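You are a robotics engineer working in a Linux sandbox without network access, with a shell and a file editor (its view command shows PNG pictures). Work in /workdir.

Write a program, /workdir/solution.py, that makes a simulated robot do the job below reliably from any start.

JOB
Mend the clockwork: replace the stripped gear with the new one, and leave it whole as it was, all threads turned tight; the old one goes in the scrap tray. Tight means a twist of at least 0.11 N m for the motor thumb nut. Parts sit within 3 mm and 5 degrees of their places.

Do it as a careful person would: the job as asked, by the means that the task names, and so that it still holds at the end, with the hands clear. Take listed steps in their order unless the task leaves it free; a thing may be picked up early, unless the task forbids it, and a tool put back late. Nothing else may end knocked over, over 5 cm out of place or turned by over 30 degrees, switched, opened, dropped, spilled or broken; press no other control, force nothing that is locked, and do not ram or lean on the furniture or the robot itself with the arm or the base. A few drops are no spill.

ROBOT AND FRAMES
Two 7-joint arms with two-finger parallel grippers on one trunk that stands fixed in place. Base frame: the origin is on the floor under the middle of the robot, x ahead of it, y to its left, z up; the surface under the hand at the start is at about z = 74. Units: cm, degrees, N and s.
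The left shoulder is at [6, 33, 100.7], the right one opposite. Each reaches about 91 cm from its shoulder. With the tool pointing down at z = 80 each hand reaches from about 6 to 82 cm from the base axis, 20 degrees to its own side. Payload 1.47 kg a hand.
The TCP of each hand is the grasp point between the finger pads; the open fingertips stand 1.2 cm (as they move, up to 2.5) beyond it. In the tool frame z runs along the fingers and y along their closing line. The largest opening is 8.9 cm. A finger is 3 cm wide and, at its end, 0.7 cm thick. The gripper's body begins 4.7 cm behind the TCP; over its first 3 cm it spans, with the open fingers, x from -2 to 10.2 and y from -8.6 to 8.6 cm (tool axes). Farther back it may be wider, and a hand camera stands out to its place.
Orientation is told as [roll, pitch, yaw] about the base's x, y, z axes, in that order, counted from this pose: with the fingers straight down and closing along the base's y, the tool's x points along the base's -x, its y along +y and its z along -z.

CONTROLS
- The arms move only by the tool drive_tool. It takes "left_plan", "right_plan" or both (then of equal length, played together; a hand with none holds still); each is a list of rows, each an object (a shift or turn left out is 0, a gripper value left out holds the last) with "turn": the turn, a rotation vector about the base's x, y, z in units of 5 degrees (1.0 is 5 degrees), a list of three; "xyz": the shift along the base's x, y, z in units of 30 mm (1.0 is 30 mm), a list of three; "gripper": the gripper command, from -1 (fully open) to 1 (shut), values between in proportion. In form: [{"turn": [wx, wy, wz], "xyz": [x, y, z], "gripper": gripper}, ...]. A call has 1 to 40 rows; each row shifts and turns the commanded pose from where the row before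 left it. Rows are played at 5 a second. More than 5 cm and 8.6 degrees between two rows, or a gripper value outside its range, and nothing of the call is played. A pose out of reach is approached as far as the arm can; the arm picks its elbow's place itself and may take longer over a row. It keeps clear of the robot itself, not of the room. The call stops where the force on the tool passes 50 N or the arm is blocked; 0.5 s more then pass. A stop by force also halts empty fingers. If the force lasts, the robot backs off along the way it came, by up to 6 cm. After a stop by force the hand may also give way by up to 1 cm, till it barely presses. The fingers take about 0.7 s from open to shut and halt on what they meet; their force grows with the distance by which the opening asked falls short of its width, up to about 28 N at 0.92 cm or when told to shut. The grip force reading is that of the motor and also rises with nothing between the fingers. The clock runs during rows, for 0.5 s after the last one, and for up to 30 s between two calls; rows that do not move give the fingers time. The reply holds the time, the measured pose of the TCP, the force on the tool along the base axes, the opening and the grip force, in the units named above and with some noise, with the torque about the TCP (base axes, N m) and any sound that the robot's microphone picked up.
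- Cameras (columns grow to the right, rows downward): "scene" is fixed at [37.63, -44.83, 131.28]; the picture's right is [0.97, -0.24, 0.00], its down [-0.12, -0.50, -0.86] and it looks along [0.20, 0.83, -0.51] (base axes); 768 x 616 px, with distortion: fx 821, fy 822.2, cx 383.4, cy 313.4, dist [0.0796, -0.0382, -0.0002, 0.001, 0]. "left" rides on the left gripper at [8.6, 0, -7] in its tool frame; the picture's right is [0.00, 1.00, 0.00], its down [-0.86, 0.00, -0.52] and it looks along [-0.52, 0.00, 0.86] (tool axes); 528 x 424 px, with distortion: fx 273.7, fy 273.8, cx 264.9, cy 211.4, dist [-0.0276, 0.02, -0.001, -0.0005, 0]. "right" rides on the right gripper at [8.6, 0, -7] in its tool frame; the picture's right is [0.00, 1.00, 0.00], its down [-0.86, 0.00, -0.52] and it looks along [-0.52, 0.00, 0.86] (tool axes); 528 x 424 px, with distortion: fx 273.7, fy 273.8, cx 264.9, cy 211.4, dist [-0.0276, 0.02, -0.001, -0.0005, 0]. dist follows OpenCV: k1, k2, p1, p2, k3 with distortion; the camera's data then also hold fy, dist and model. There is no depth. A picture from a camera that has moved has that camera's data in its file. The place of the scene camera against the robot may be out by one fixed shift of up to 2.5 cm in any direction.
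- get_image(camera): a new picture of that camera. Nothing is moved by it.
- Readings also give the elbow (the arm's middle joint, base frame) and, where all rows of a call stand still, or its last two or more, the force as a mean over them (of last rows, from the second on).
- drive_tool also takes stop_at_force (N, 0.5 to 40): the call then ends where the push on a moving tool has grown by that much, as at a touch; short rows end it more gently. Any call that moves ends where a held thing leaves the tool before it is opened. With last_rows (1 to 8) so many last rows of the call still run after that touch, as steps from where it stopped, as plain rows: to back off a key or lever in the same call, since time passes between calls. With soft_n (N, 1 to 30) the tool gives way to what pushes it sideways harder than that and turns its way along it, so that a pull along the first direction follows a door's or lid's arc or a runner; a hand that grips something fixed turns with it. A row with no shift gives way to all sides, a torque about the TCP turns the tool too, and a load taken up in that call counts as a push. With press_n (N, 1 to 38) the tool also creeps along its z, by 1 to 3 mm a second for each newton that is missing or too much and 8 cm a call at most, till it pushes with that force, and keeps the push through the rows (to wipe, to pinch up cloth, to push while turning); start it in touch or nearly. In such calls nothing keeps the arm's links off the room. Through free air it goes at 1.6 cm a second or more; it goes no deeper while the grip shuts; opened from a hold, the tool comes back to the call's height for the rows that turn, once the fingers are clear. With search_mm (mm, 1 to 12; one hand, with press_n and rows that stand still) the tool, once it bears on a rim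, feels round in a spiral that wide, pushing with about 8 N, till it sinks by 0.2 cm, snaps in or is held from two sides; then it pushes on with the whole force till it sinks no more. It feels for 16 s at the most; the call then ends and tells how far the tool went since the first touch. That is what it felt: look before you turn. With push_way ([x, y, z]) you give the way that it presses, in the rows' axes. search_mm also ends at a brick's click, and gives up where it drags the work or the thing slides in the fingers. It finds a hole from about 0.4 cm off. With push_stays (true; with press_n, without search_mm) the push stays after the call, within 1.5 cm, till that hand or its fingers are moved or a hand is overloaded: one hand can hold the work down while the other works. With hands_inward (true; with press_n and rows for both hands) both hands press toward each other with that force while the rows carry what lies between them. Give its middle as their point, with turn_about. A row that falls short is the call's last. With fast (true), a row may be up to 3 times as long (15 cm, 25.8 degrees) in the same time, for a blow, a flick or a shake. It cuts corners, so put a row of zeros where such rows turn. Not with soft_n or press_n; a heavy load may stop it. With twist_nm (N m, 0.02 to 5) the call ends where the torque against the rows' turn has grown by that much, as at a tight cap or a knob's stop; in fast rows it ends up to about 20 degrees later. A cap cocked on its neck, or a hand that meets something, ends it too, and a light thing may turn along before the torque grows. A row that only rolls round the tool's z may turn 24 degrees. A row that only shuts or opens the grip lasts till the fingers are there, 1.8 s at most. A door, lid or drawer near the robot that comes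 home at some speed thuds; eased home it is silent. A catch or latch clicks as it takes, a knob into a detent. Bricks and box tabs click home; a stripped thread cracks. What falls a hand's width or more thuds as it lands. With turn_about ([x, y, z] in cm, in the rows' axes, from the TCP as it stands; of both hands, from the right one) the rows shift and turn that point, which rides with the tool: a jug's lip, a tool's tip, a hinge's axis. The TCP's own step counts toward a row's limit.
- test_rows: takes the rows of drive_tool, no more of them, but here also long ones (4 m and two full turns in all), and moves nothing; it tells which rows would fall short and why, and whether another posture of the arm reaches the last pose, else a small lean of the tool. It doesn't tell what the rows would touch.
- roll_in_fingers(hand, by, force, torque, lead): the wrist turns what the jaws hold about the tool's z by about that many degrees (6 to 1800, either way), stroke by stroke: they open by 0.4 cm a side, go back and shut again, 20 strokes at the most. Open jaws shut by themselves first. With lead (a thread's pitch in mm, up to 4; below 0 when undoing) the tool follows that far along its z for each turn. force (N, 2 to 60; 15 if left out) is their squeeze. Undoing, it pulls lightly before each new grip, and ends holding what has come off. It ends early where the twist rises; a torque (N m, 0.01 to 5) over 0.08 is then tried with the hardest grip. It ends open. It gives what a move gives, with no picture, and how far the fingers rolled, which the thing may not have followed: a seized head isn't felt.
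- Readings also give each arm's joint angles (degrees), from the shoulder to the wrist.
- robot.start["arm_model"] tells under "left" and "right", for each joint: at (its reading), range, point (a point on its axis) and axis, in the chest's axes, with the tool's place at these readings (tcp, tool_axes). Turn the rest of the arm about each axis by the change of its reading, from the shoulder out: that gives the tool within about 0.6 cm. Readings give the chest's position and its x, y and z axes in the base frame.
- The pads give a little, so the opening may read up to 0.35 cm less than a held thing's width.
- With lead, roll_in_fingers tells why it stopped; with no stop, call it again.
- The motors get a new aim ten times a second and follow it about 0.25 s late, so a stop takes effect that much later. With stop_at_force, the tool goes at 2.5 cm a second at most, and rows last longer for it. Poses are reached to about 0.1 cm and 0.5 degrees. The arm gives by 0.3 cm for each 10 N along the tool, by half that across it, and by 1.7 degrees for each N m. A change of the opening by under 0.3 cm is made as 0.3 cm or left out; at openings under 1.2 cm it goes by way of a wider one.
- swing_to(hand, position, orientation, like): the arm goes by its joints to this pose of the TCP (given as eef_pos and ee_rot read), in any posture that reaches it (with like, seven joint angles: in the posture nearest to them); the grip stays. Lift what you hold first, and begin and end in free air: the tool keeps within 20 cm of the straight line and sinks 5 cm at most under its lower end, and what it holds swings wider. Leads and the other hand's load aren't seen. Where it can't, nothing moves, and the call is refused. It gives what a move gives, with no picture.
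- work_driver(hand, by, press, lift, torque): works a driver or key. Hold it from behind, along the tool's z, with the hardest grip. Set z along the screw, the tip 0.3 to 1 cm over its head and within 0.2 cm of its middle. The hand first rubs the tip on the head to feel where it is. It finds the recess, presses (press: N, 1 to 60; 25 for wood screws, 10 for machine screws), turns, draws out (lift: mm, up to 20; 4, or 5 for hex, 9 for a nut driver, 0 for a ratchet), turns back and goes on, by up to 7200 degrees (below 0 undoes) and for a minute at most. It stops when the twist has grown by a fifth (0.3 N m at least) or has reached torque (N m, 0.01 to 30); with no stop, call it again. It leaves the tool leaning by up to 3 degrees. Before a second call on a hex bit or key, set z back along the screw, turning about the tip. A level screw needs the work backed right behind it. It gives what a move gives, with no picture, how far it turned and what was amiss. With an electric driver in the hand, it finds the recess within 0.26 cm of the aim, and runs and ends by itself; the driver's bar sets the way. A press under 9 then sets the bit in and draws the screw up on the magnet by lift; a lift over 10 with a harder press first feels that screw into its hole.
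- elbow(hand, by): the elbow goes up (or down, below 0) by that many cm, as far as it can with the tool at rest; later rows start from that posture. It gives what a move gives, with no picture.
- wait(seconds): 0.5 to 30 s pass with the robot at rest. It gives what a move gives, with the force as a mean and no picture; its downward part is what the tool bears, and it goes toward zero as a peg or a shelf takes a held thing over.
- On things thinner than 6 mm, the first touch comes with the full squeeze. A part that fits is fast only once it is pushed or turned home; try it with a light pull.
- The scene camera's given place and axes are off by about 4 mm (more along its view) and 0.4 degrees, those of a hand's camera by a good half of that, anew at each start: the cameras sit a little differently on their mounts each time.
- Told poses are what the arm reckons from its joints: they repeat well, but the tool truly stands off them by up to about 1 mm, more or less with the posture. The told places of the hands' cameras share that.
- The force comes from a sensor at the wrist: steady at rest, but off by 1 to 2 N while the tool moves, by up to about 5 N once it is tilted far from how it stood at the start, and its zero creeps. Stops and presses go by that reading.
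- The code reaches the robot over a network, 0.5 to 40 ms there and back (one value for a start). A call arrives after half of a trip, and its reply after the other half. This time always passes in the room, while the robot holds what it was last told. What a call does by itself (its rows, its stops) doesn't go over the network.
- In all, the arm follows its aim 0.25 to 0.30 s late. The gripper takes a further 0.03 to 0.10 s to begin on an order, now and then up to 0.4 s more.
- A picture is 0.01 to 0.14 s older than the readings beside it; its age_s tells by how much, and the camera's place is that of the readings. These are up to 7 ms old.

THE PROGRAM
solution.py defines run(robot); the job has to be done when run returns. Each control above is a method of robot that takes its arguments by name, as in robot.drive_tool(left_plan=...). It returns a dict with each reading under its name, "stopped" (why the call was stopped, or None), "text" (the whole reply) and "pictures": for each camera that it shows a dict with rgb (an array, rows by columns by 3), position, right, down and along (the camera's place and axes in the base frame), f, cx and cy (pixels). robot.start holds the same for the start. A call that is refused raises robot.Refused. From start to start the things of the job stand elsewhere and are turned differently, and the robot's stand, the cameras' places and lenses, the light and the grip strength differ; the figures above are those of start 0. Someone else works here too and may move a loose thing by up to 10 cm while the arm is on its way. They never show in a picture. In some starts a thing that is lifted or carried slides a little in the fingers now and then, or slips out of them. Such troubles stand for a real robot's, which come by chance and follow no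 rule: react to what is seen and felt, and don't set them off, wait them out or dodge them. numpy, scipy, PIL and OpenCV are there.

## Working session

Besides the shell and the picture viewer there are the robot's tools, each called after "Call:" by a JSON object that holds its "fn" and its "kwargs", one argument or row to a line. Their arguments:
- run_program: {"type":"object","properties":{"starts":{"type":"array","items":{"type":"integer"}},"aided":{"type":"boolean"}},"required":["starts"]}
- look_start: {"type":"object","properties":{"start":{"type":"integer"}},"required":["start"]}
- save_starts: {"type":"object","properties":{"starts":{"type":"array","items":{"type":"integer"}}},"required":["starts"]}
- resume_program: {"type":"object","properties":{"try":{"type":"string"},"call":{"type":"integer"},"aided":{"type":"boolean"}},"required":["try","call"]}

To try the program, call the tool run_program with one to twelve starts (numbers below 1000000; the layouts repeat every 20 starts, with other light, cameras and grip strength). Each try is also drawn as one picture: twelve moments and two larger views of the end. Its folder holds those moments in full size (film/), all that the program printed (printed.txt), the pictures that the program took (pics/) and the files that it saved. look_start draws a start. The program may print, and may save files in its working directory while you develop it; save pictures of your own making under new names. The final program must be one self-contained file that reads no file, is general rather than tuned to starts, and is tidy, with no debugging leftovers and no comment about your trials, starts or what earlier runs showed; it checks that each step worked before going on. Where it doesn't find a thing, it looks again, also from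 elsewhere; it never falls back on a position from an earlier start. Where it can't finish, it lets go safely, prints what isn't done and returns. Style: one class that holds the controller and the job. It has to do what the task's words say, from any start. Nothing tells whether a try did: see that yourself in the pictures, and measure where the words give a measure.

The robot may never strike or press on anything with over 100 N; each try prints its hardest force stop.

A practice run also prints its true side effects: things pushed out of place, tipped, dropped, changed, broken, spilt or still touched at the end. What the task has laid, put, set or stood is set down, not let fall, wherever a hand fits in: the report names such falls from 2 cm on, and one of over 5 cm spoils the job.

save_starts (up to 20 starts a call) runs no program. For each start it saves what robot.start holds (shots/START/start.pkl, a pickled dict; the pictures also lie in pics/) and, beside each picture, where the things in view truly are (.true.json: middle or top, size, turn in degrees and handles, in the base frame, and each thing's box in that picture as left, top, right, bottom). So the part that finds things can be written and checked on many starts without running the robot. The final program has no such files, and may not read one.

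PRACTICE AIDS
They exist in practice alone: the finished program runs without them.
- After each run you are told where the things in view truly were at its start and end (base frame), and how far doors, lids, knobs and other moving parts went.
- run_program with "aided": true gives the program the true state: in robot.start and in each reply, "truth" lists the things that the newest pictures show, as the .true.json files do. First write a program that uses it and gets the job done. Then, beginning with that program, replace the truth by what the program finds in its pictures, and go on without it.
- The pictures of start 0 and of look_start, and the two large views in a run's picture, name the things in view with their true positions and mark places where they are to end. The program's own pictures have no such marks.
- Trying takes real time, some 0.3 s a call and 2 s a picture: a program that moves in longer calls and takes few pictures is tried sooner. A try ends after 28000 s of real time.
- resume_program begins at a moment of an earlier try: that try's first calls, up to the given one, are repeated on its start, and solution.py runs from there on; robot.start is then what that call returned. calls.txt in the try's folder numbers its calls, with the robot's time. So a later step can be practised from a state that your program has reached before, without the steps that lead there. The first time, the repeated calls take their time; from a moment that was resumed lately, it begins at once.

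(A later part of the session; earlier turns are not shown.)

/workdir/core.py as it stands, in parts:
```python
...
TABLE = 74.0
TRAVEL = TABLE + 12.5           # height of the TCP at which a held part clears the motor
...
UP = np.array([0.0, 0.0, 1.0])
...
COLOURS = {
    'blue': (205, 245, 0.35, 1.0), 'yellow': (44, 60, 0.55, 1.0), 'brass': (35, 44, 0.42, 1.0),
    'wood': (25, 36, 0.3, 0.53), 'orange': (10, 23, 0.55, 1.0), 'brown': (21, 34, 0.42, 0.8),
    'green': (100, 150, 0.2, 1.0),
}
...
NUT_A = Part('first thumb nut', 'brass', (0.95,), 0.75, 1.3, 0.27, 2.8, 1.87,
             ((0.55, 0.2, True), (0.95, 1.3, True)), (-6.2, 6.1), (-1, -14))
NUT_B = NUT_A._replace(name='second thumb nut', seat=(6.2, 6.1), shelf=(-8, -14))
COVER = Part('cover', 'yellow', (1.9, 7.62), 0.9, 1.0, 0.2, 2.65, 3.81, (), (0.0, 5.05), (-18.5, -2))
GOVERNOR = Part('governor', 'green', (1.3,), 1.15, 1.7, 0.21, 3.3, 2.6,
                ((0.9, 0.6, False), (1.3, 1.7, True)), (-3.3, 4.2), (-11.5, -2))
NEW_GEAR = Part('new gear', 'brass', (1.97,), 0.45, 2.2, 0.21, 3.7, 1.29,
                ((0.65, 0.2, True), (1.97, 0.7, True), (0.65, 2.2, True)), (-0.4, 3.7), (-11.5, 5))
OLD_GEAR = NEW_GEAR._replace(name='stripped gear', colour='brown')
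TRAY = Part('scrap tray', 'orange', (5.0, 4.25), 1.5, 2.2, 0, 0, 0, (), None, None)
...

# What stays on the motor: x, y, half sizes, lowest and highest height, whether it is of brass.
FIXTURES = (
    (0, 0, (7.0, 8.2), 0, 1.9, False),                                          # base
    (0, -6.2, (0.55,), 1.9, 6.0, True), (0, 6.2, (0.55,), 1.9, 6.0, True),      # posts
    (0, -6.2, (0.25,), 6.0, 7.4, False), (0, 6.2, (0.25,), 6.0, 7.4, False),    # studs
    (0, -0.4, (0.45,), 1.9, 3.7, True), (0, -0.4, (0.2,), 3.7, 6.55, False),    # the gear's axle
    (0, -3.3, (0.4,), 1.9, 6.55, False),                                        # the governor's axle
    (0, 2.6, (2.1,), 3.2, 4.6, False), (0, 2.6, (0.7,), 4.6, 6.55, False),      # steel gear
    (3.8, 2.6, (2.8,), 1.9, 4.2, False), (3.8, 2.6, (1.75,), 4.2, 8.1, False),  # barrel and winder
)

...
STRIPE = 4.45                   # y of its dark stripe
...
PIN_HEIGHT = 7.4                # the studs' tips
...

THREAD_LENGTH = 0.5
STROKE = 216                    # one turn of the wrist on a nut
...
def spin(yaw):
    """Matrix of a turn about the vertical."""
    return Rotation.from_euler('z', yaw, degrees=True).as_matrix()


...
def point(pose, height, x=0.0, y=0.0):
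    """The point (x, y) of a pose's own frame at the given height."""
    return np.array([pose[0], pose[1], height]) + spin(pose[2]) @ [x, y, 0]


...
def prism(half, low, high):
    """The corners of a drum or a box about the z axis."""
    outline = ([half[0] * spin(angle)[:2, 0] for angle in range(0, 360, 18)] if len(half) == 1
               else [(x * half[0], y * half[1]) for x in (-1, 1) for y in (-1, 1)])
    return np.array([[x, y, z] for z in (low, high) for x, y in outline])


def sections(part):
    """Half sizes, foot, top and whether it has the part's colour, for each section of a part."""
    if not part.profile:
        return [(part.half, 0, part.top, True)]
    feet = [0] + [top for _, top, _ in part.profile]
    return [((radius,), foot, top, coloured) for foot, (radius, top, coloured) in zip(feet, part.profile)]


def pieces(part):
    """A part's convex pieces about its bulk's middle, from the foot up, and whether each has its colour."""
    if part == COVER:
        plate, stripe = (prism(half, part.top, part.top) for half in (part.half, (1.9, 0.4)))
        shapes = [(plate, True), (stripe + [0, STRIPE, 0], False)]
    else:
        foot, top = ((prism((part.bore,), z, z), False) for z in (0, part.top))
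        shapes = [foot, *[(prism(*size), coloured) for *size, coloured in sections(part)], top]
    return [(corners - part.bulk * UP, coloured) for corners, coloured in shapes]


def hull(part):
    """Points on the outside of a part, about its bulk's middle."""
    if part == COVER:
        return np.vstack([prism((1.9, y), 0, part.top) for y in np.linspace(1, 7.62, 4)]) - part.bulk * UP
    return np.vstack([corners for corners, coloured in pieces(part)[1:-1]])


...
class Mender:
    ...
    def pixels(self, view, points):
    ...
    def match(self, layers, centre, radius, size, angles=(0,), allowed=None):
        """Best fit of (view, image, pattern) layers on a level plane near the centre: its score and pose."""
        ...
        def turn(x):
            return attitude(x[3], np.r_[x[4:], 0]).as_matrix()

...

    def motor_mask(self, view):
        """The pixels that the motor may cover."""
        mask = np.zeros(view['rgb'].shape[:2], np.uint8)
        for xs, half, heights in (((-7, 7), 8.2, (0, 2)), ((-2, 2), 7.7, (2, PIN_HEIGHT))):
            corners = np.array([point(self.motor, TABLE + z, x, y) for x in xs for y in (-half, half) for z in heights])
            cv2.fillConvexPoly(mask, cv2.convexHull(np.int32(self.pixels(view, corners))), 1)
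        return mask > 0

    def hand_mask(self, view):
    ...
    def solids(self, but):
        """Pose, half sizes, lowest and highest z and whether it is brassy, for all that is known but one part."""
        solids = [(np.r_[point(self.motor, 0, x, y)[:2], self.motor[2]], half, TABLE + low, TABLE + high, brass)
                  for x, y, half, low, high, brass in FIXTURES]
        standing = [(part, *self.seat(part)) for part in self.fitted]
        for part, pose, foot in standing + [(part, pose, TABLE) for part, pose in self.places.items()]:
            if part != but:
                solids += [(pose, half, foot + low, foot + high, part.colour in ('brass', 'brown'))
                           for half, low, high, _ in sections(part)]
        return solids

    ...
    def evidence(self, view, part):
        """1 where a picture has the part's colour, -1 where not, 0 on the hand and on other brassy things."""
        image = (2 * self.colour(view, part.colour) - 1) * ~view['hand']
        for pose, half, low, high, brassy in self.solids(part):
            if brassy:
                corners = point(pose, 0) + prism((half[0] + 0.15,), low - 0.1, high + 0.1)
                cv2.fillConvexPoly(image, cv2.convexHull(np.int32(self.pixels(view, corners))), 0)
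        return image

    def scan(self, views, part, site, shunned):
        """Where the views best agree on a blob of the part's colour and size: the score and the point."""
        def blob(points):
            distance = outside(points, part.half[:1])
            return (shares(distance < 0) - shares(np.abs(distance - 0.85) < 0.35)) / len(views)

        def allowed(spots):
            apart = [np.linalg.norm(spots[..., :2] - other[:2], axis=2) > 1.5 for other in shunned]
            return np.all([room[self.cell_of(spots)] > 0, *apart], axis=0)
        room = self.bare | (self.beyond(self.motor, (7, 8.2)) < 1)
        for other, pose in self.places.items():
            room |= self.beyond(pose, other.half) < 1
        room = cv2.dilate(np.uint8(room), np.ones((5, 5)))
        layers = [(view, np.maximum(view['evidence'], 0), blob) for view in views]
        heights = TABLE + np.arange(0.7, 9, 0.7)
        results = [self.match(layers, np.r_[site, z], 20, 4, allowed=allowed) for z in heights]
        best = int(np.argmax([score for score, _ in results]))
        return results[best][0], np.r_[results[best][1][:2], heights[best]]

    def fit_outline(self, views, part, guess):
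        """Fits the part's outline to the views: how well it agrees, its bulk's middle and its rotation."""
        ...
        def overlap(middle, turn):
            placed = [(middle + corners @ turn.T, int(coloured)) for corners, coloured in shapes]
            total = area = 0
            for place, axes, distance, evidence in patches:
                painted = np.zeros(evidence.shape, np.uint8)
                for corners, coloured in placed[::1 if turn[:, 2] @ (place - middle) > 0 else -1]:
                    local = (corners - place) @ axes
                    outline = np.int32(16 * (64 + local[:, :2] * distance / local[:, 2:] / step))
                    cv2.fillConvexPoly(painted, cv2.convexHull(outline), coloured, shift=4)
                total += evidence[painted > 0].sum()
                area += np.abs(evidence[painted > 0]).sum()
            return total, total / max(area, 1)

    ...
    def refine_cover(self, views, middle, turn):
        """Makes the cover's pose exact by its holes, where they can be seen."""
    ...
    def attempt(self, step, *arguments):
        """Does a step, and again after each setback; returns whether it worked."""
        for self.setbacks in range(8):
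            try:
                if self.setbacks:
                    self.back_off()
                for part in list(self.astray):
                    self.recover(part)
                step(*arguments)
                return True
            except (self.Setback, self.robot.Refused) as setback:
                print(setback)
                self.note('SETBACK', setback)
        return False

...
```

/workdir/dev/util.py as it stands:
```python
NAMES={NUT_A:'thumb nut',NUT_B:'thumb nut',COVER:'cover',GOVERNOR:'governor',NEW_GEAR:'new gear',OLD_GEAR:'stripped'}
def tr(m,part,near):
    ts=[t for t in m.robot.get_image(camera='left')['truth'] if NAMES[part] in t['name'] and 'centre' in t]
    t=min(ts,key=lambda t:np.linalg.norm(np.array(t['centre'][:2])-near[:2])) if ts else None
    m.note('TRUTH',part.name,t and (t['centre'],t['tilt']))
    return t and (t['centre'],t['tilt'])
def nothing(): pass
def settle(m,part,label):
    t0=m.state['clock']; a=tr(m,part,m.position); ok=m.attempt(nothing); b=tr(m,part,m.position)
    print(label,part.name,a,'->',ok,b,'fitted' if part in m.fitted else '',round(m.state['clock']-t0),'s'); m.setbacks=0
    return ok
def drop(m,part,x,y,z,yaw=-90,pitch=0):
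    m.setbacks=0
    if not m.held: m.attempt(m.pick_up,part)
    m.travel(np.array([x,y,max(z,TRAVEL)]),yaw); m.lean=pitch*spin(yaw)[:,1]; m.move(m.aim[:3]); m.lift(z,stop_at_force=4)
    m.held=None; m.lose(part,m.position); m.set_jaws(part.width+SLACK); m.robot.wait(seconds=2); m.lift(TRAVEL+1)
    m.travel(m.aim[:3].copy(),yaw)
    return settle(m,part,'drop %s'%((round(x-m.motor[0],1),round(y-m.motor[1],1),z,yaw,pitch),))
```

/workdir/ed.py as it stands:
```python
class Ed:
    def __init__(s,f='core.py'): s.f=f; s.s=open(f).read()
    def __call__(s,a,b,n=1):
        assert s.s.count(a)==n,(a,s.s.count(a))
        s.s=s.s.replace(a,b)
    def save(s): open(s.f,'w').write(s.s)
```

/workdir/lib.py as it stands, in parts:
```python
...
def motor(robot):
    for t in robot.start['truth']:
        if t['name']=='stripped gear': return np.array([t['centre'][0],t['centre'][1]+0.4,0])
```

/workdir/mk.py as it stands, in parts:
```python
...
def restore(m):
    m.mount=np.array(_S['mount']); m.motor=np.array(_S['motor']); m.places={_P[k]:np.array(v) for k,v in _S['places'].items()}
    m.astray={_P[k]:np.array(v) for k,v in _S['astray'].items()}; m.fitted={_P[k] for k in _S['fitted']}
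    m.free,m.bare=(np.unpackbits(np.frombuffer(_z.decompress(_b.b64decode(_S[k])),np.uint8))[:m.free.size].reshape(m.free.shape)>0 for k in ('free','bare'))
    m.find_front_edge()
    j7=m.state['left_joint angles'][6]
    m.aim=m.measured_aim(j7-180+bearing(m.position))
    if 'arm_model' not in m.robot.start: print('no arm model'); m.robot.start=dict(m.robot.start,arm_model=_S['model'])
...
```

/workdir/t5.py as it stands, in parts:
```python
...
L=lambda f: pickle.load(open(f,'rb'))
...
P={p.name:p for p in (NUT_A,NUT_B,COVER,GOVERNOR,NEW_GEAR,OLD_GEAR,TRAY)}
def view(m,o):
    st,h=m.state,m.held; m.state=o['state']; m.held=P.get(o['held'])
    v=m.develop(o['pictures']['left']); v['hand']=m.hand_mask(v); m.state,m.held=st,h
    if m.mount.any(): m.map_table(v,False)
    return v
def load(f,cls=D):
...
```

View /workdir/v/a.png

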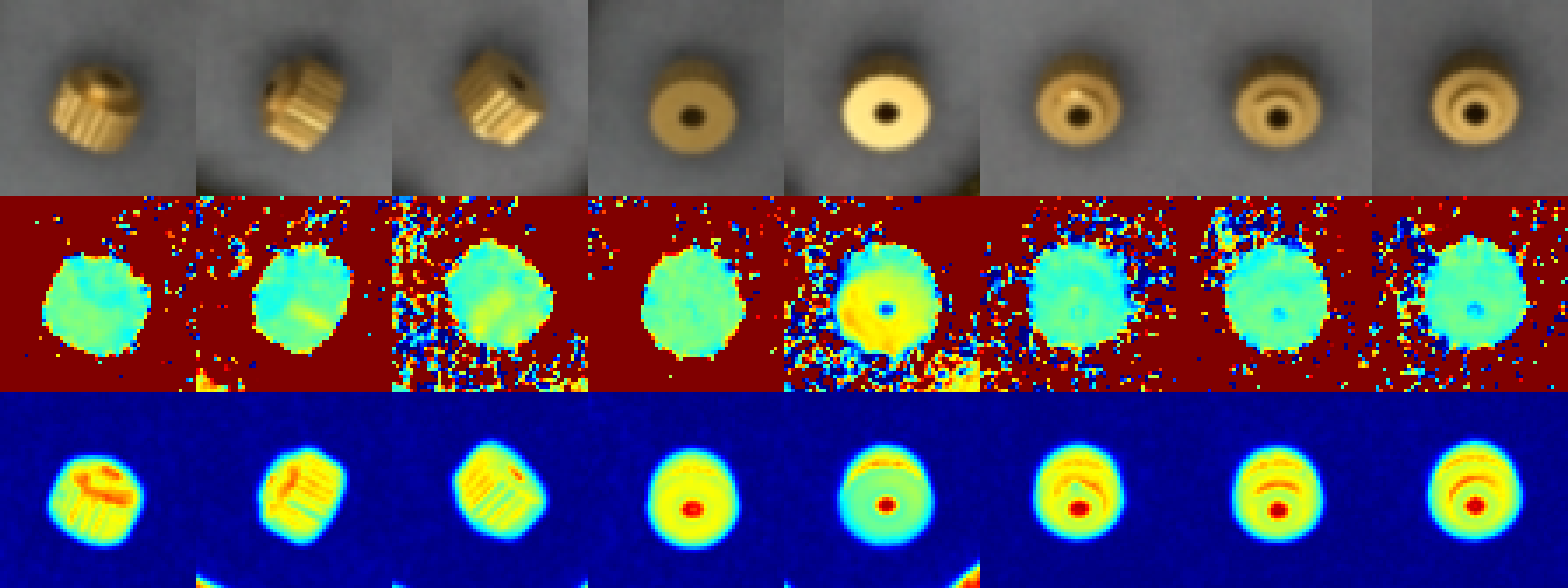

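```bash
cd /workdir && python3 - <<'E'
from ed import Ed
rep=Ed()
rep('''# What stays on the motor: x, y, half sizes, lowest and highest height, whether it is of brass.
FIXTURES = (
    (0, 0, (7.0, 8.2), 0, 1.9, False),                                          # base
    (0, -6.2, (0.55,), 1.9, 6.0, True), (0, 6.2, (0.55,), 1.9, 6.0, True),      # posts
    (0, -6.2, (0.25,), 6.0, 7.4, False), (0, 6.2, (0.25,), 6.0, 7.4, False),    # studs
    (0, -0.4, (0.45,), 1.9, 3.7, True), (0, -0.4, (0.2,), 3.7, 6.55, False),    # the gear's axle
    (0, -3.3, (0.4,), 1.9, 6.55, False),                                        # the governor's axle
    (0, 2.6, (2.1,), 3.2, 4.6, False), (0, 2.6, (0.7,), 4.6, 6.55, False),      # steel gear
    (3.8, 2.6, (2.8,), 1.9, 4.2, False), (3.8, 2.6, (1.75,), 4.2, 8.1, False),  # barrel and winder
)''','''# What stays on the motor: x, y, half sizes, lowest and highest height, and the colour if a part may be taken for it.
FIXTURES = (
    (0, 0, (7.0, 8.2), 0, 1.9, 'wood'),                                             # base
    (0, -6.2, (0.55,), 1.9, 6.0, 'brass'), (0, 6.2, (0.55,), 1.9, 6.0, 'brass'),    # posts
    (0, -6.2, (0.25,), 6.0, 7.4, None), (0, 6.2, (0.25,), 6.0, 7.4, None),          # studs
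    (0, -0.4, (0.45,), 1.9, 3.7, 'brass'), (0, -0.4, (0.2,), 3.7, 6.55, None),      # the gear's axle
    (0, -3.3, (0.4,), 1.9, 6.55, None),                                             # the governor's axle
    (0, 2.6, (2.1,), 3.2, 4.6, None), (0, 2.6, (0.7,), 4.6, 6.55, None),            # steel gear
    (3.8, 2.6, (2.8,), 1.9, 4.2, None), (3.8, 2.6, (1.75,), 4.2, 8.1, None),        # barrel and winder
)''')
rep('''        """Pose, half sizes, lowest and highest z and whether it is brassy, for all that is known but one part."""
        solids = [(np.r_[point(self.motor, 0, x, y)[:2], self.motor[2]], half, TABLE + low, TABLE + high, brass)
                  for x, y, half, low, high, brass in FIXTURES]''','''        """Pose, half sizes, lowest and highest z and colour of all that is known but one part."""
        solids = [(np.r_[point(self.motor, 0, x, y)[:2], self.motor[2]], half, TABLE + low, TABLE + high, colour)
                  for x, y, half, low, high, colour in FIXTURES]''')
rep('''                solids += [(pose, half, foot + low, foot + high, part.colour in ('brass', 'brown'))
                           for half, low, high, _ in sections(part)]''','''                solids += [(pose, half, foot + low, foot + high, part.colour) for half, low, high, _ in sections(part)]''')
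rep('''        """1 where a picture has the part's colour, -1 where not, 0 on the hand and on other brassy things."""
        image = (2 * self.colour(view, part.colour) - 1) * ~view['hand']
        for pose, half, low, high, brassy in self.solids(part):
            if brassy:
                corners = point(pose, 0) + prism((half[0] + 0.15,), low - 0.1, high + 0.1)
                cv2.fillConvexPoly(image, cv2.convexHull(np.int32(self.pixels(view, corners))), 0)
        return image
''','''        """Where a picture has the part's colour, and where a bore's darkness: from -1 to 1, and 0 if in doubt."""
        hue_low, hue_high, least, _ = COLOURS[part.colour]
        hue, saturation, value = np.moveaxis(view['hsv'], 2, 0)
        colour = np.where((hue > hue_low - 5) & (hue < hue_high + 8), (saturation - max(0.75 * least, 0.2)) / 0.1, -1)
        darkness = cv2.morphologyEx(np.log(value), cv2.MORPH_BLACKHAT, np.ones((13, 13))) / 0.3 - 1
        doubt = view['hand'].copy()
        for pose, half, low, high, other in self.solids(part):
            if other:
                corners = point(pose, 0) + prism(np.add(half, 0.15), low - 0.1, high + 0.1) @ spin(pose[2]).T
                covered = self.silhouette(view, corners)
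                hides = other in ('brass', 'brown') or self.colour(view, other) >= self.colour(view, part.colour)
                doubt |= covered & (colour > 0) & hides
        return np.clip(np.dstack([colour, darkness]), -1, 1) * ~doubt[..., None]
''')
rep('''    def motor_mask(self, view):
        """The pixels that the motor may cover."""
        mask = np.zeros(view['rgb'].shape[:2], np.uint8)
        for xs, half, heights in (((-7, 7), 8.2, (0, 2)), ((-2, 2), 7.7, (2, PIN_HEIGHT))):
            corners = np.array([point(self.motor, TABLE + z, x, y) for x in xs for y in (-half, half) for z in heights])
            cv2.fillConvexPoly(mask, cv2.convexHull(np.int32(self.pixels(view, corners))), 1)
        return mask > 0
''','''    def silhouette(self, view, corners):
        """The pixels that a convex body covers."""
        mask = np.zeros(view['rgb'].shape[:2], np.uint8)
        return cv2.fillConvexPoly(mask, cv2.convexHull(np.int32(self.pixels(view, corners))), 1) > 0

    def motor_mask(self, view):
        """The pixels that the motor may cover."""
        base, works = (self.silhouette(view, point(self.motor, TABLE) + box @ spin(self.motor[2]).T)
                       for box in (prism((7, 8.2), 0, 2), prism((2, 7.7), 2, PIN_HEIGHT)))
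        return base | works
''')
rep("np.maximum(view['evidence'], 0), blob)","np.maximum(view['evidence'][..., 0], 0), blob)")
rep('''    """A part's convex pieces about its bulk's middle, from the foot up, and whether each has its colour."""''','''    """A part's convex pieces about its bulk's middle, from the foot up: 0 grey, 1 of its colour, 2 a bore."""''')
rep("shapes = [(plate, True), (stripe + [0, STRIPE, 0], False)]","shapes = [(plate, 1), (stripe + [0, STRIPE, 0], 0)]")
rep('''        foot, top = ((prism((part.bore,), z, z), False) for z in (0, part.top))
        shapes = [foot, *[(prism(*size), coloured) for *size, coloured in sections(part)], top]
    return [(corners - part.bulk * UP, coloured) for corners, coloured in shapes]''','''        foot, top = ((prism((part.bore,), z, z), 2) for z in (0, part.top))
        shapes = [foot, *[(prism(*size), int(coloured)) for *size, coloured in sections(part)], top]
    return [(corners - part.bulk * UP, paint) for corners, paint in shapes]''')
rep("[corners for corners, coloured in pieces(part)[1:-1]]","[corners for corners, _ in pieces(part)[1:-1]]")
rep('''            placed = [(middle + corners @ turn.T, int(coloured)) for corners, coloured in shapes]''','''            placed = [(middle + corners @ turn.T, paint) for corners, paint in shapes]''')
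rep('''                painted = np.zeros(evidence.shape, np.uint8)
                for corners, coloured in placed[''','''                painted = np.zeros(evidence.shape[:2], np.uint8)
                for corners, paint in placed[''')
rep('''cv2.convexHull(outline), coloured, shift=4)
                total += evidence[painted > 0].sum()
                area += np.abs(evidence[painted > 0]).sum()
''','''cv2.convexHull(outline), paint, shift=4)
                colour, bore = evidence[painted == 1, 0], evidence[painted == 2, 1]
                total += colour.sum() + 3 * bore.sum()
                area += np.abs(colour).sum() + 3 * np.abs(bore).sum()
''')
rep.save()
E
cat > t13.py <<'E'
from t5 import *
import re
from multiprocessing import Pool
NAMES={NUT_A:'thumb nut',NUT_B:'thumb nut',COVER:'cover',GOVERNOR:'governor',NEW_GEAR:'new gear',OLD_GEAR:'stripped'}
class Q(Mender):
    def note(s,*w):
        if w[0]=='fits': s.fits=w[1]
def groups(d):
    fs=sorted(glob.glob(d+'/*circle*.pkl')); out=[]; cur=[]
    log=open(d+'/log.txt').read().split('\n')
    for l in log:
        k=re.match(r'#\d+ PIC (\d+) circle',l)
        if k: cur.append(glob.glob(d+'/%03d_*'%int(k.group(1)))[0])
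        elif '> scan' in l and cur: last=cur; cur=[]
        elif '> fits' in l and (not out or out[-1]!=last): out.append(last)
    return out
def one(a):
    files,name,fitted=a
    o,m,v=load(files[-1],Q); part=P[name] if name else list(m.astray)[0]
    if fitted is not None: m.fitted={P[k] for k in fitted}; m.places.pop(part,None)
    os_=[L(f) for f in files]; views=[view(m,x) for x in os_]
    views=[dict(v,evidence=m.evidence(v,part)) for v in views]
    site=np.mean([x['state']['left_eef_pos'] for x in os_],0)[:2]
    s,g=m.scan(views,part,site,[]); t=time.process_time(); a,mid,turn=m.fit_outline(views,part,g); t=time.process_time()-t
    if part==COVER: mid,turn=m.refine_cover(views,mid,turn)
    ts=[t for x in os_ for t in x['truth'] if NAMES[part] in t['name'] and 'centre' in t]
    tt=min(ts,key=lambda t:np.linalg.norm(np.array(t['centre'])-mid)) if ts else None
    up=turn.apply(UP); tilt=np.degrees(np.arccos(np.clip(up[2],-1,1))); c=mid+up*(part.top/2-part.bulk)
    low=(mid+turn.apply(hull(part)))[:,2].min()
    other=[f for f in m.fits if abs(f[1]-tilt)>30][:1]
    return '%s %s n%d scan %.2f agr %.2f c %s tilt %3d low %.2f | %s err %s | %s %s %.1fs'%(files[0][5:20],part.name[:6],len(files),s,a,c,tilt,low,tt and tt['tilt'],tt and (c-tt['centre']),m.fits[0],other,t)
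if __name__=='__main__':
    jobs=[]
    for d in sys.argv[1:]:
        d,_,sl=d.partition(':'); g=groups(d)
        jobs+=[(x,None,None) for x in (g[::int(sl)] if sl else g)]
    jobs+=[(sorted(glob.glob('runs/014_start20/*.pkl'))[7:10],'governor',[]),(sorted(glob.glob('runs/012_start24/*.pkl'))[19:23],'governor',['new gear'])]
    with Pool(4) as p:
        for r in p.imap(one,jobs): print(r)
E
nproc; python3 t13.py runs/016_start20:3 runs/015_start24:2 runs/015_start27
```

```text
2
016_start20/003 first  n4 scan 0.95 agr 0.90 c [53.66 13.28 74.93] tilt  90 low 73.97 | 90 err [-0.04 -0.02 -0.07] | (4528, 91) [] 1.8s
016_start20/015 first  n4 scan 0.98 agr 0.94 c [53.32 12.47 74.55] tilt 179 low 73.89 | None err None | (5609, 180) [(5493, 1)] 1.7s
016_start20/027 first  n4 scan 1.00 agr 0.95 c [60.25 -2.83 74.58] tilt 177 low 73.90 | 180 err [-0.05 -0.03 -0.02] | (5765, 178) [(5639, 1)] 1.7s
016_start20/039 first  n4 scan 1.00 agr 0.96 c [60.33 -2.66 74.54] tilt 179 low 73.89 | 180 err [ 0.03  0.04 -0.06] | (5786, 180) [(5651, 1)] 1.7s
016_start20/051 first  n4 scan 0.94 agr 0.92 c [53.35 12.57 74.86] tilt  89 low 73.92 | 90 err [-0.05 -0.03 -0.14] | (4591, 90) [] 1.8s
016_start20/063 first  n4 scan 0.99 agr 0.95 c [53.25 12.52 74.58] tilt 179 low 73.93 | 180 err [-0.05  0.02 -0.02] | (5703, 180) [(5579, 1)] 1.8s
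016_start20/075 first  n4 scan 0.94 agr 0.91 c [53.56 11.18 74.87] tilt  91 low 73.91 | 90 err [-0.04 -0.02 -0.13] | (4554, 91) [] 1.9s
016_start20/087 first  n4 scan 0.95 agr 0.93 c [53.48 12.39 74.87] tilt  91 low 73.91 | 90 err [-0.02 -0.01 -0.13] | (4663, 92) [] 1.8s
016_start20/099 first  n4 scan 0.95 agr 0.90 c [53.14 12.43 74.86] tilt  89 low 73.90 | 90 err [ 0.04 -0.07 -0.14] | (4607, 89) [] 1.8s
016_start20/111 first  n4 scan 0.94 agr 0.96 c [53.   12.23 74.67] tilt   2 low 74.00 | 0 err [-0.   -0.07  0.07] | (5998, 3) [(5656, 176)] 1.5s
016_start20/123 first  n4 scan 0.99 agr 0.94 c [54.88  9.85 74.6 ] tilt 178 low 73.93 | None err None | (5657, 179) [(5551, 2)] 1.5s
016_start20/135 first  n4 scan 0.95 agr 0.91 c [54.4  11.98 74.9 ] tilt  91 low 73.94 | 90 err [ 0.   -0.02 -0.1 ] | (4584, 91) [] 1.8s
016_start20/150 first  n4 scan 0.74 agr 0.93 c [52.39 12.28 74.87] tilt  89 low 73.92 | 90 err [-0.11 -0.02 -0.13] | (4540, 90) [] 1.8s
016_start20/162 first  n4 scan 0.72 agr 0.87 c [51.46 12.45 74.7 ] tilt 142 low 73.61 | 90 err [-1.04  0.15 -0.3 ] | (4770, 142) [(4751, 40)] 1.6s
016_start20/174 first  n4 scan 0.73 agr 0.93 c [51.13 19.08 74.61] tilt 113 low 73.49 | 0 err [-1.87  1.08  0.01] | (4468, 113) [(4207, 75)] 1.6s
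016_start20/189 first  n4 scan 0.60 agr 0.91 c [50.88 19.03 74.72] tilt 113 low 73.59 | 0 err [-2.12  0.93  0.12] | (3959, 114) [(3877, 74)] 1.6s
016_start20/201 first  n4 scan 0.64 agr 0.91 c [50.99 19.07 74.61] tilt 113 low 73.49 | 0 err [-2.01  0.97  0.01] | (4125, 114) [(3960, 73)] 1.7s
016_start20/213 first  n4 scan 0.68 agr 0.92 c [51.07 19.03 74.51] tilt 118 low 73.37 | 0 err [-1.93  0.93 -0.09] | (4374, 118) [(4179, 70)] 1.7s
015_start24/024 cover n4 scan 0.67 agr 0.96 c [36.94 19.59 74.48] tilt   0 low 73.97 | 0 err [ 0.04 -0.01 -0.02] | (3462, 2) [(3438, 179)] 0.8s
015_start24/036 cover n4 scan 0.67 agr 0.97 c [41.53 16.11 74.45] tilt   0 low 73.94 | 0 err [ 0.03  0.01 -0.05] | (3488, 1) [(3462, 179)] 0.7s
015_start24/044 cover n4 scan 0.67 agr 0.97 c [42.21 16.06 74.47] tilt   0 low 73.95 | 0 err [ 0.01  0.06 -0.03] | (3477, 3) [(3460, 179)] 0.8s
015_start24/052 cover n4 scan 0.66 agr 0.97 c [42.21 16.06 74.48] tilt   0 low 73.96 | 0 err [ 0.01  0.06 -0.02] | (3536, 2) [(3514, 177)] 0.8s
015_start27/020 new ge n4 scan 0.83 agr 0.81 c [54.91 27.63 75.13] tilt   3 low 73.99 | 0 err [-0.09 -0.07  0.03] | (5521, 3) [(5167, 177)] 1.9s
014_start20/008 govern n3 scan 0.34 agr 0.68 c [44.79  2.07 74.89] tilt 177 low 73.99 | 180 err [-0.01 -0.03 -0.01] | (1617, 178) [] 1.4s
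012_start24/020 govern n4 scan 0.38 agr 0.83 c [46.89 15.88 75.46] tilt 123 low 73.91 | 134 err [ 0.09  0.08 -0.04] | (2354, 123) [] 1.7s
```

```bash
cd /workdir && python3 - <<'E'
from ed import Ed
rep=Ed()
rep('''                corners = point(pose, 0) + prism(np.add(half, 0.15), low - 0.1, high + 0.1) @ spin(pose[2]).T
                covered = self.silhouette(view, corners)
                hides = other in ('brass', 'brown') or self.colour(view, other) >= self.colour(view, part.colour)
                doubt |= covered & (colour > 0) & hides
        return np.clip(np.dstack([colour, darkness]), -1, 1) * ~doubt[..., None]
''','''                body = self.silhouette(view, pose, np.add(half, 0.15), low - 0.1, high + 0.1) & (colour > 0)
                if other == 'yellow':
                    doubt |= body & ~self.silhouette(view, pose, np.subtract(half, 0.15), high, high)
                if other in ('brass', 'brown'):
                    doubt |= body
                else:
                    colour[body] = (self.colour(view, part.colour) - self.colour(view, other))[body]
        return np.clip(np.dstack([colour, darkness]), -1, 1) * ~doubt[..., None]
''')
rep('''    def silhouette(self, view, corners):
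        """The pixels that a convex body covers."""
        mask = np.zeros(view['rgb'].shape[:2], np.uint8)
''','''    def silhouette(self, view, pose, half, low, high):
        """The pixels that a drum or a box at a pose covers."""
        mask = np.zeros(view['rgb'].shape[:2], np.uint8)
        corners = point(pose, 0) + prism(half, low, high) @ spin(pose[2]).T
''')
rep('''        base, works = (self.silhouette(view, point(self.motor, TABLE) + box @ spin(self.motor[2]).T)
                       for box in (prism((7, 8.2), 0, 2), prism((2, 7.7), 2, PIN_HEIGHT)))
        return base | works
''','''        return (self.silhouette(view, self.motor, (7, 8.2), TABLE, TABLE + 2)
                | self.silhouette(view, self.motor, (2, 7.7), TABLE + 2, TABLE + PIN_HEIGHT))
''')
rep("(stripe + [0, STRIPE, 0], 0)]","(stripe + [0, STRIPE, 0], 2)]")
rep("for half in (part.half, (1.9, 0.4)))","for half in (part.half, (1.9, 0.3)))")
rep("0 grey, 1 of its colour, 2 a bore.","0 grey, 1 of its colour, 2 dark.")
rep('''                area += np.abs(colour).sum() + 3 * np.abs(bore).sum()
''','''                area += np.abs(colour).sum() + 3 * np.abs(bore).sum()
            sunk = TABLE - 0.1 - min(corners[:, 2].min() for corners, _ in placed)
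            total -= area * (max(sunk, 0) + (part == COVER and turn[2, 2] < 0.3))
''')
rep.save()
E
python3 t13.py runs/016_start20:4 runs/015_start24:2 runs/015_start27 | cut -c1-170; grep -n -A9 "lay_down/MAIN" runs/016_start20/log.txt | tail -24 | cut -c1-160
```

```text
016_start20/003 first  n4 scan 0.95 agr 0.90 c [53.65 13.26 74.9 ] tilt  90 low 73.94 | 90 err [-0.05 -0.04 -0.1 ] | (4530, 91) [] 1.8s
016_start20/019 first  n4 scan 0.99 agr 0.96 c [51.84 12.09 74.6 ] tilt 177 low 73.90 | None err None | (5832, 177) [(5678, 2)] 1.6s
016_start20/035 first  n4 scan 0.99 agr 0.95 c [60.26 -2.63 74.56] tilt 179 low 73.90 | 180 err [-0.04 -0.03 -0.04] | (5763, 179) [(5558, 1)] 1.7s
016_start20/051 first  n4 scan 0.94 agr 0.92 c [53.33 12.56 74.89] tilt  90 low 73.94 | 90 err [-0.07 -0.04 -0.11] | (4587, 91) [] 1.8s
016_start20/067 first  n4 scan 0.96 agr 0.89 c [53.84 12.22 74.85] tilt  90 low 73.90 | 90 err [ 0.04  0.02 -0.15] | (4479, 91) [] 1.8s
016_start20/083 first  n4 scan 0.99 agr 0.95 c [53.58 11.94 74.59] tilt   0 low 73.94 | 0 err [-0.02  0.04 -0.01] | (5866, 0) [(5598, 178)] 1.6s
016_start20/099 first  n4 scan 0.95 agr 0.90 c [53.14 12.43 74.85] tilt  89 low 73.91 | 90 err [ 0.04 -0.07 -0.15] | (4602, 90) [] 1.8s
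016_start20/115 first  n4 scan 0.99 agr 0.95 c [53.5   9.28 74.59] tilt 179 low 73.93 | 180 err [ 0.   -0.02 -0.01] | (5714, 180) [(5579, 0)] 1.7s
016_start20/131 first  n4 scan 0.99 agr 0.94 c [53.27 12.11 74.61] tilt 178 low 73.93 | None err None | (5711, 178) [(5563, 0)] 1.7s
016_start20/150 first  n4 scan 0.74 agr 0.92 c [52.41 12.3  74.9 ] tilt  89 low 73.95 | 90 err [-0.09 -0.   -0.1 ] | (4543, 90) [] 1.7s
016_start20/166 first  n4 scan 0.70 agr 0.88 c [51.08 18.95 74.99] tilt 105 low 73.90 | 0 err [-1.92  0.95  0.39] | (4018, 105) [] 1.6s
016_start20/185 first  n4 scan 0.64 agr 0.89 c [51.81 12.43 75.05] tilt 136 low 73.93 | 90 err [-0.49  0.13  0.05] | (5346, 137) [(5301, 90)] 1.5s
016_start20/201 first  n4 scan 0.64 agr 0.91 c [50.9  19.03 74.91] tilt  78 low 73.90 | 0 err [-2.1   0.93  0.31] | (3802, 79) [(3684, 110)] 1.7s
015_start24/024 cover n4 scan 0.67 agr 0.94 c [36.94 19.59 74.48] tilt   0 low 73.97 | 0 err [ 0.04 -0.01 -0.02] | (3984, 3) [(-178, 47)] 0.8s
015_start24/036 cover n4 scan 0.67 agr 0.94 c [41.53 16.11 74.45] tilt   0 low 73.94 | 0 err [ 0.03  0.01 -0.05] | (4027, 4) [(1536, 38)] 0.8s
015_start24/044 cover n4 scan 0.67 agr 0.95 c [42.21 16.06 74.47] tilt   0 low 73.95 | 0 err [ 0.01  0.06 -0.03] | (4024, 1) [(487, 47)] 0.9s
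015_start24/052 cover n4 scan 0.66 agr 0.94 c [42.21 16.06 74.48] tilt   0 low 73.96 | 0 err [ 0.01  0.06 -0.02] | (3985, 2) [(-81, 50)] 0.8s
015_start27/020 new ge n4 scan 0.83 agr 0.81 c [54.92 27.64 75.13] tilt   2 low 74.01 | 0 err [-0.08 -0.06  0.03] | (5515, 2) [(3306, 132)] 2.0s
014_start20/008 govern n3 scan 0.34 agr 0.67 c [44.8   2.06 74.93] tilt 177 low 74.04 | 180 err [-0.   -0.04  0.03] | (1601, 178) [] 1.4s
012_start24/020 govern n4 scan 0.38 agr 0.82 c [46.94 15.89 75.46] tilt 119 low 73.92 | 134 err [ 0.14  0.09 -0.04] | (2358, 120) [] 1.7s
1056-   > set down 1.28
1057-#875 move/lift/travel 1886.9 [53.76, 10.65, 86.57] [-0.7, 69.8, -90.9] F [-0.2, -2.4, 0.2] T -0.03 g 2.61 28.2 el 7 j7 121  
1058-#876 move/travel/lay_down 1889.4 [41.8, 2.64, 86.49] [-0.1, -0.1, -90.2] F [0.2, -1.0, 0.7] T 0.0 g 2.61 27.7 el 24 j7 122  
1059:#877 move/lay_down/MAIN 1892.0 [41.79, 2.67, 86.48] [-0.2, 69.8, -90.3] F [-0.9, -2.2, -0.2] T -0.13 g 2.61 27.8 el 6 j7 131  
1060-#878 move/set_down/lay_down 1892.9 [41.78, 2.64, 86.49] [-0.2, 69.7, -90.3] F [-0.6, -2.3, -0.1] T -0.09 g 2.61 27.7 el 6 j7 131  
1061-#879 move/set_down/lay_down 1894.0 [41.81, 2.67, 78.77] [-0.2, 69.7, -90.3] F [-0.4, -2.2, -0.1] T -0.05 g 2.61 27.7 el 5 j7 135  
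1062-#880 move/lower/set_down 1897.6 [41.81, 2.63, 76.32] [-0.2, 69.6, -90.4] F [-0.4, -2.3, 0.2] T -0.06 g 2.61 28.2 el 5 j7 136 stopped in row 15 (left hand):
1063-#881 move/lower/set_down 1898.6 [41.84, 2.6, 76.34] [0.3, 69.8, -89.9] F [-0.7, -2.0, 1.1] T -0.08 g 2.61 28.4 el 5 j7 136 stopped in row 2 (left hand): th
1064-   > set down 0.11
1065-#882 set_jaws/let_go/lay_down 1899.5 [41.83, 2.6, 76.34] [0.3, 69.7, -89.9] F [-0.3, -2.3, 0.2] T -0.04 g 3.81 0.1 el 5 j7 136  
1066-#883 move/lift/let_go 1900.6 [41.83, 2.63, 78.33] [0.9, 70.3, -89.4] F [-0.2, -2.5, 0.3] T -0.04 g 3.81 0.0 el 5 j7 136  
1067-#884 move/lift/let_go 1902.0 [41.81, 2.63, 86.51] [0.9, 70.2, -89.4] F [-0.3, -2.3, 0.4] T -0.05 g 3.81 0.0 el 6 j7 132  
1068-#885 PIC 145 tr/settle/MAIN
--
1256:#1025 move/lay_down/MAIN 2190.7 [53.8, 11.52, 86.51] [0.2, 69.8, -90.1] F [-0.3, -2.5, -0.7] T -0.04 g 1.29 27.9 el 7 j7 119  
1257-#1026 move/set_down/lay_down 2191.6 [53.79, 11.52, 86.52] [0.2, 69.7, -90.1] F [-0.4, -2.5, -0.7] T -0.05 g 1.29 27.8 el 7 j7 119  
1258-#1027 move/set_down/lay_down 2192.7 [53.85, 11.6, 79.68] [0.0, 70.1, -90.2] F [0.0, -2.7, -0.3] T 0.01 g 1.29 27.7 el 7 j7 123  
1259-#1028 move/lower/set_down 2195.7 [53.82, 11.56, 77.81] [0.0, 70.1, -90.4] F [-0.5, -2.4, 0.2] T -0.05 g 1.29 28.2 el 7 j7 124 stopped in row 12 (left hand)
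1260-#1029 move/lower/set_down 2196.9 [53.82, 11.56, 77.8] [0.0, 70.1, -90.4] F [-0.6, -2.3, 0.5] T -0.05 g 1.29 27.6 el 7 j7 124 stopped in row 3 (left hand): 
1261-   > set down 0.75
1262-#1030 set_jaws/let_go/lay_down 2197.8 [53.82, 11.55, 77.86] [-0.2, 70.2, -90.5] F [-0.3, -2.5, 2.3] T -0.05 g 2.49 0.0 el 7 j7 124  
1263-#1031 move/lift/let_go 2198.9 [53.8, 11.61, 79.83] [-1.0, 69.7, -90.8] F [-0.2, -2.2, -0.1] T -0.02 g 2.49 0.0 el 7 j7 123  
1264-#1032 move/lift/let_go 2200.1 [53.8, 11.59, 86.48] [-1.0, 69.7, -90.8] F [-0.1, -2.4, 0.0] T -0.02 g 2.49 0.0 el 7 j7 119  
1265-#1033 PIC 184 tr/settle/MAIN
```

```bash
cd /workdir && python3 - <<'E'
from ed import Ed
rep=Ed()
rep('''        darkness = cv2.morphologyEx''','''        colour[(self.colour(view, 'yellow') > 0) & (part != COVER)] = -1
        darkness = cv2.morphologyEx''')
rep('''            if other:
                body = self.silhouette(view, pose, np.add(half, 0.15), low - 0.1, high + 0.1) & (colour > 0)
                if other == 'yellow':
                    doubt |= body & ~self.silhouette(view, pose, np.subtract(half, 0.15), high, high)
                if other in ('brass', 'brown'):
                    doubt |= body
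                else:
                    colour[body] = (self.colour(view, part.colour) - self.colour(view, other))[body]
''','''            body = self.silhouette(view, pose, np.add(half, 0.15), low - 0.1, high + 0.1) & (colour > 0)
            if other in ('brass', 'brown'):
                doubt |= body
            elif other == 'yellow':
                doubt |= body & ~self.silhouette(view, pose, np.subtract(half, 0.15), high, high)
            elif other:
                colour[body] = (self.colour(view, part.colour) - self.colour(view, other))[body]
''')
rep('''        return np.float32((hue > hue_low) & (hue < hue_high) & (saturation > low) & (saturation < high) & (value > 18))
''','''        glare = (name == 'brass') & (value > 220) & (saturation < 0.55)
        return np.float32((hue > hue_low) & (hue < hue_high + 7 * glare) & (saturation > low - 0.08 * glare)
                          & (saturation < high) & (value > 18))
''')
rep.save()
E
python3 t13.py runs/016_start20:4 runs/015_start27 | cut -c1-170 | tail -9
cat > dev/e3.py <<'E'
def MAIN(m):
    restore(m); m.places[NEW_GEAR]=np.array([60.7,35.4,0]); m.places[OLD_GEAR]=m.places[TRAY].copy()
    mx,my=m.motor[:2]
    for args in ((GOVERNOR,48,2,TABLE+6.3),(NUT_A,53,-1,TABLE+11.8),(NEW_GEAR,58,-2,TABLE+12.5,-90,60),(GOVERNOR,mx-3,my-3,TRAVEL),(NUT_A,mx-2.5,my-4,TRAVEL),(NEW_GEAR,mx-1,my-1,TRAVEL)):
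        if not drop(m,*args): break
E
sed -i 's/for self.setbacks in range(8):/for self.setbacks in range(ATTEMPTS):/; s/^THREAD_LENGTH = 0.5/ATTEMPTS = 8                    # at each step\n\nTHREAD_LENGTH = 0.5/' core.py; echo "ATTEMPTS=4" >> dev/util.py
cat dev/util.py dev/e3.py > dev/x.py; python3 mk.py dev/x.py runs/012_start20/015*.pkl; python3 -c "import solution"
```

```text
016_start20/115 first  n4 scan 0.99 agr 0.95 c [53.5   9.28 74.59] tilt 179 low 73.93 | 180 err [ 0.   -0.02 -0.01] | (5714, 180) [(5579, 0)] 1.7s
016_start20/131 first  n4 scan 0.99 agr 0.94 c [53.27 12.11 74.61] tilt 178 low 73.93 | None err None | (5710, 178) [(5563, 1)] 1.7s
016_start20/150 first  n4 scan 0.93 agr 0.92 c [52.37 12.3  74.88] tilt  90 low 73.94 | 90 err [-0.13 -0.   -0.12] | (4818, 91) [] 1.7s
016_start20/166 first  n4 scan 0.93 agr 0.91 c [52.4  12.32 74.89] tilt  89 low 73.94 | 90 err [-0.1   0.02 -0.11] | (4816, 89) [] 1.7s
016_start20/185 first  n4 scan 0.81 agr 0.96 c [52.24 12.31 74.9 ] tilt  90 low 73.95 | 90 err [-0.06  0.01 -0.1 ] | (5227, 90) [] 1.6s
016_start20/201 first  n4 scan 0.81 agr 0.96 c [52.64 12.24 74.91] tilt  90 low 73.95 | 90 err [-0.06  0.04 -0.09] | (4944, 91) [] 1.7s
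015_start27/020 new ge n4 scan 0.83 agr 0.81 c [54.92 27.64 75.13] tilt   2 low 74.01 | 0 err [-0.08 -0.06  0.03] | (5513, 2) [(3306, 132)] 2.1s
014_start20/008 govern n3 scan 0.34 agr 0.67 c [44.8   2.06 74.93] tilt 177 low 74.04 | 180 err [-0.   -0.04  0.03] | (1601, 178) [] 1.5s
012_start24/020 govern n4 scan 0.38 agr 0.82 c [46.94 15.89 75.46] tilt 119 low 73.92 | 134 err [ 0.14  0.09 -0.04] | (2358, 120) [] 1.7s
```

Call:
{"fn": "resume_program", "kwargs": {
  "try": "012_start20",
  "call": 164,
  "aided": true
}}

```text
start 20: the program ran to its end; ended at 1061 s after 502 calls; force stops 0; side effects: engine dome was pushed out of place; picture: runs/017_start20/film.png
truly, at the start (base frame, cm): red spring barrel middle [69.1, 14.2, 77.5], turned -90.0 degrees; steel double gear middle [65.3, 14.2, 78.5], turned -90.0 degrees; new gear middle [60.7, 35.4, 75.1], turned -82.0 degrees; green governor middle [65.3, 8.3, 79.0], turned -90.0 degrees; yellow motor cover middle [65.3, 11.6, 79.6], turned -90.0 degrees; motor winder middle [69.1, 14.2, 80.5], turned -90.0 degrees; motor thumb nut middle [65.3, 17.8, 80.8], turned -90.0 degrees; motor thumb nut middle [65.3, 5.4, 80.8], turned -90.0 degrees; stripped gear middle [65.3, 11.2, 78.8], turned -90.0 degrees; scrap tray top [51.8, 27.0, 74.4], turned -90.0 degrees; red buffer beam middle [47.8, -14.0, 74.5], turned -90.0 degrees; green boiler middle [55.8, -17.7, 76.3], turned -90.0 degrees; red buffer beam middle [47.8, -20.5, 74.5], turned -90.0 degrees; boiler collar middle [63.3, -14.5, 74.4], turned -90.0 degrees; steel whistle middle [47.8, -27.5, 75.2], turned -90.0 degrees; boiler collar middle [63.3, -20.7, 74.4], turned -90.0 degrees
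truly, at the end (base frame, cm): red spring barrel middle [69.1, 14.2, 77.5], turned -90.0 degrees; steel double gear middle [65.3, 14.2, 78.5], turned -90.0 degrees; new gear middle [54.6, 7.9, 75.1], turned -122.0 degrees; green governor middle [58.5, -0.9, 74.9], turned -46.0 degrees; yellow motor cover middle [48.0, 13.2, 74.5], turned -90.0 degrees; motor winder middle [69.1, 14.2, 80.5], turned -90.0 degrees; motor thumb nut middle [53.1, 18.0, 74.6], turned 122.0 degrees; motor thumb nut middle [62.7, 7.4, 76.6], turned -92.0 degrees; motor base middle [65.3, 11.6, 77.7], turned -90.0 degrees; brass steam dome middle [57.3, -7.0, 75.0], turned 43.0 degrees; red buffer beam middle [47.8, -14.0, 74.5], turned -90.0 degrees; boiler collar middle [63.3, -14.5, 74.4], turned -90.0 degrees; green boiler middle [55.9, -17.6, 76.3], turned -89.0 degrees; clockwork leaflet middle [86.2, 19.4, 87.3], turned -92.0 degrees; red wheelset middle [72.3, -15.9, 76.6], turned -90.0 degrees; red buffer beam middle [47.8, -20.5, 74.5], turned -90.0 degrees
the governor is caught
the governor is caught
the governor is caught
drop (np.float64(-17.3), np.float64(-9.6), 80.3, -90, 0) governor ([51.3, 2.0, 74.9], 180) -> True ([53.8, 12.3, 74.9], 0)  207 s
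drop (np.float64(-12.3), np.float64(-12.7), 85.8, -90, 0) first thumb nut None -> True ([45.1, 2.9, 74.6], 0)  113 s
the new gear is caught
drop (np.float64(-7.3), np.float64(-13.7), 86.5, -90, 60) new gear ([64.5, -2.0, 75.1], 0) -> True ([64.1, -1.9, 75.1], 0)  45 s
the governor is caught
drop (np.float64(-2.9), np.float64(-3.0), 86.5, -90, 0) governor ([59.0, 3.5, 76.7], 180) -> True ([58.5, -0.9, 74.9], 0)  49 s
the jaws shut to 0.6 cm on the first thumb nut
the first thumb nut is caught
drop (np.float64(-2.4), np.float64(-4.1), 86.5, -90, 0) first thumb nut ([62.8, 7.5, 76.6], 0) -> True ([62.8, 7.5, 76.6], 0)  164 s
drop (np.float64(-1.0), np.float64(-1.1), 86.5, -90, 0) new gear ([54.6, 7.9, 75.1], 0) -> True ([54.6, 7.9, 75.1], 0)  20 s
```

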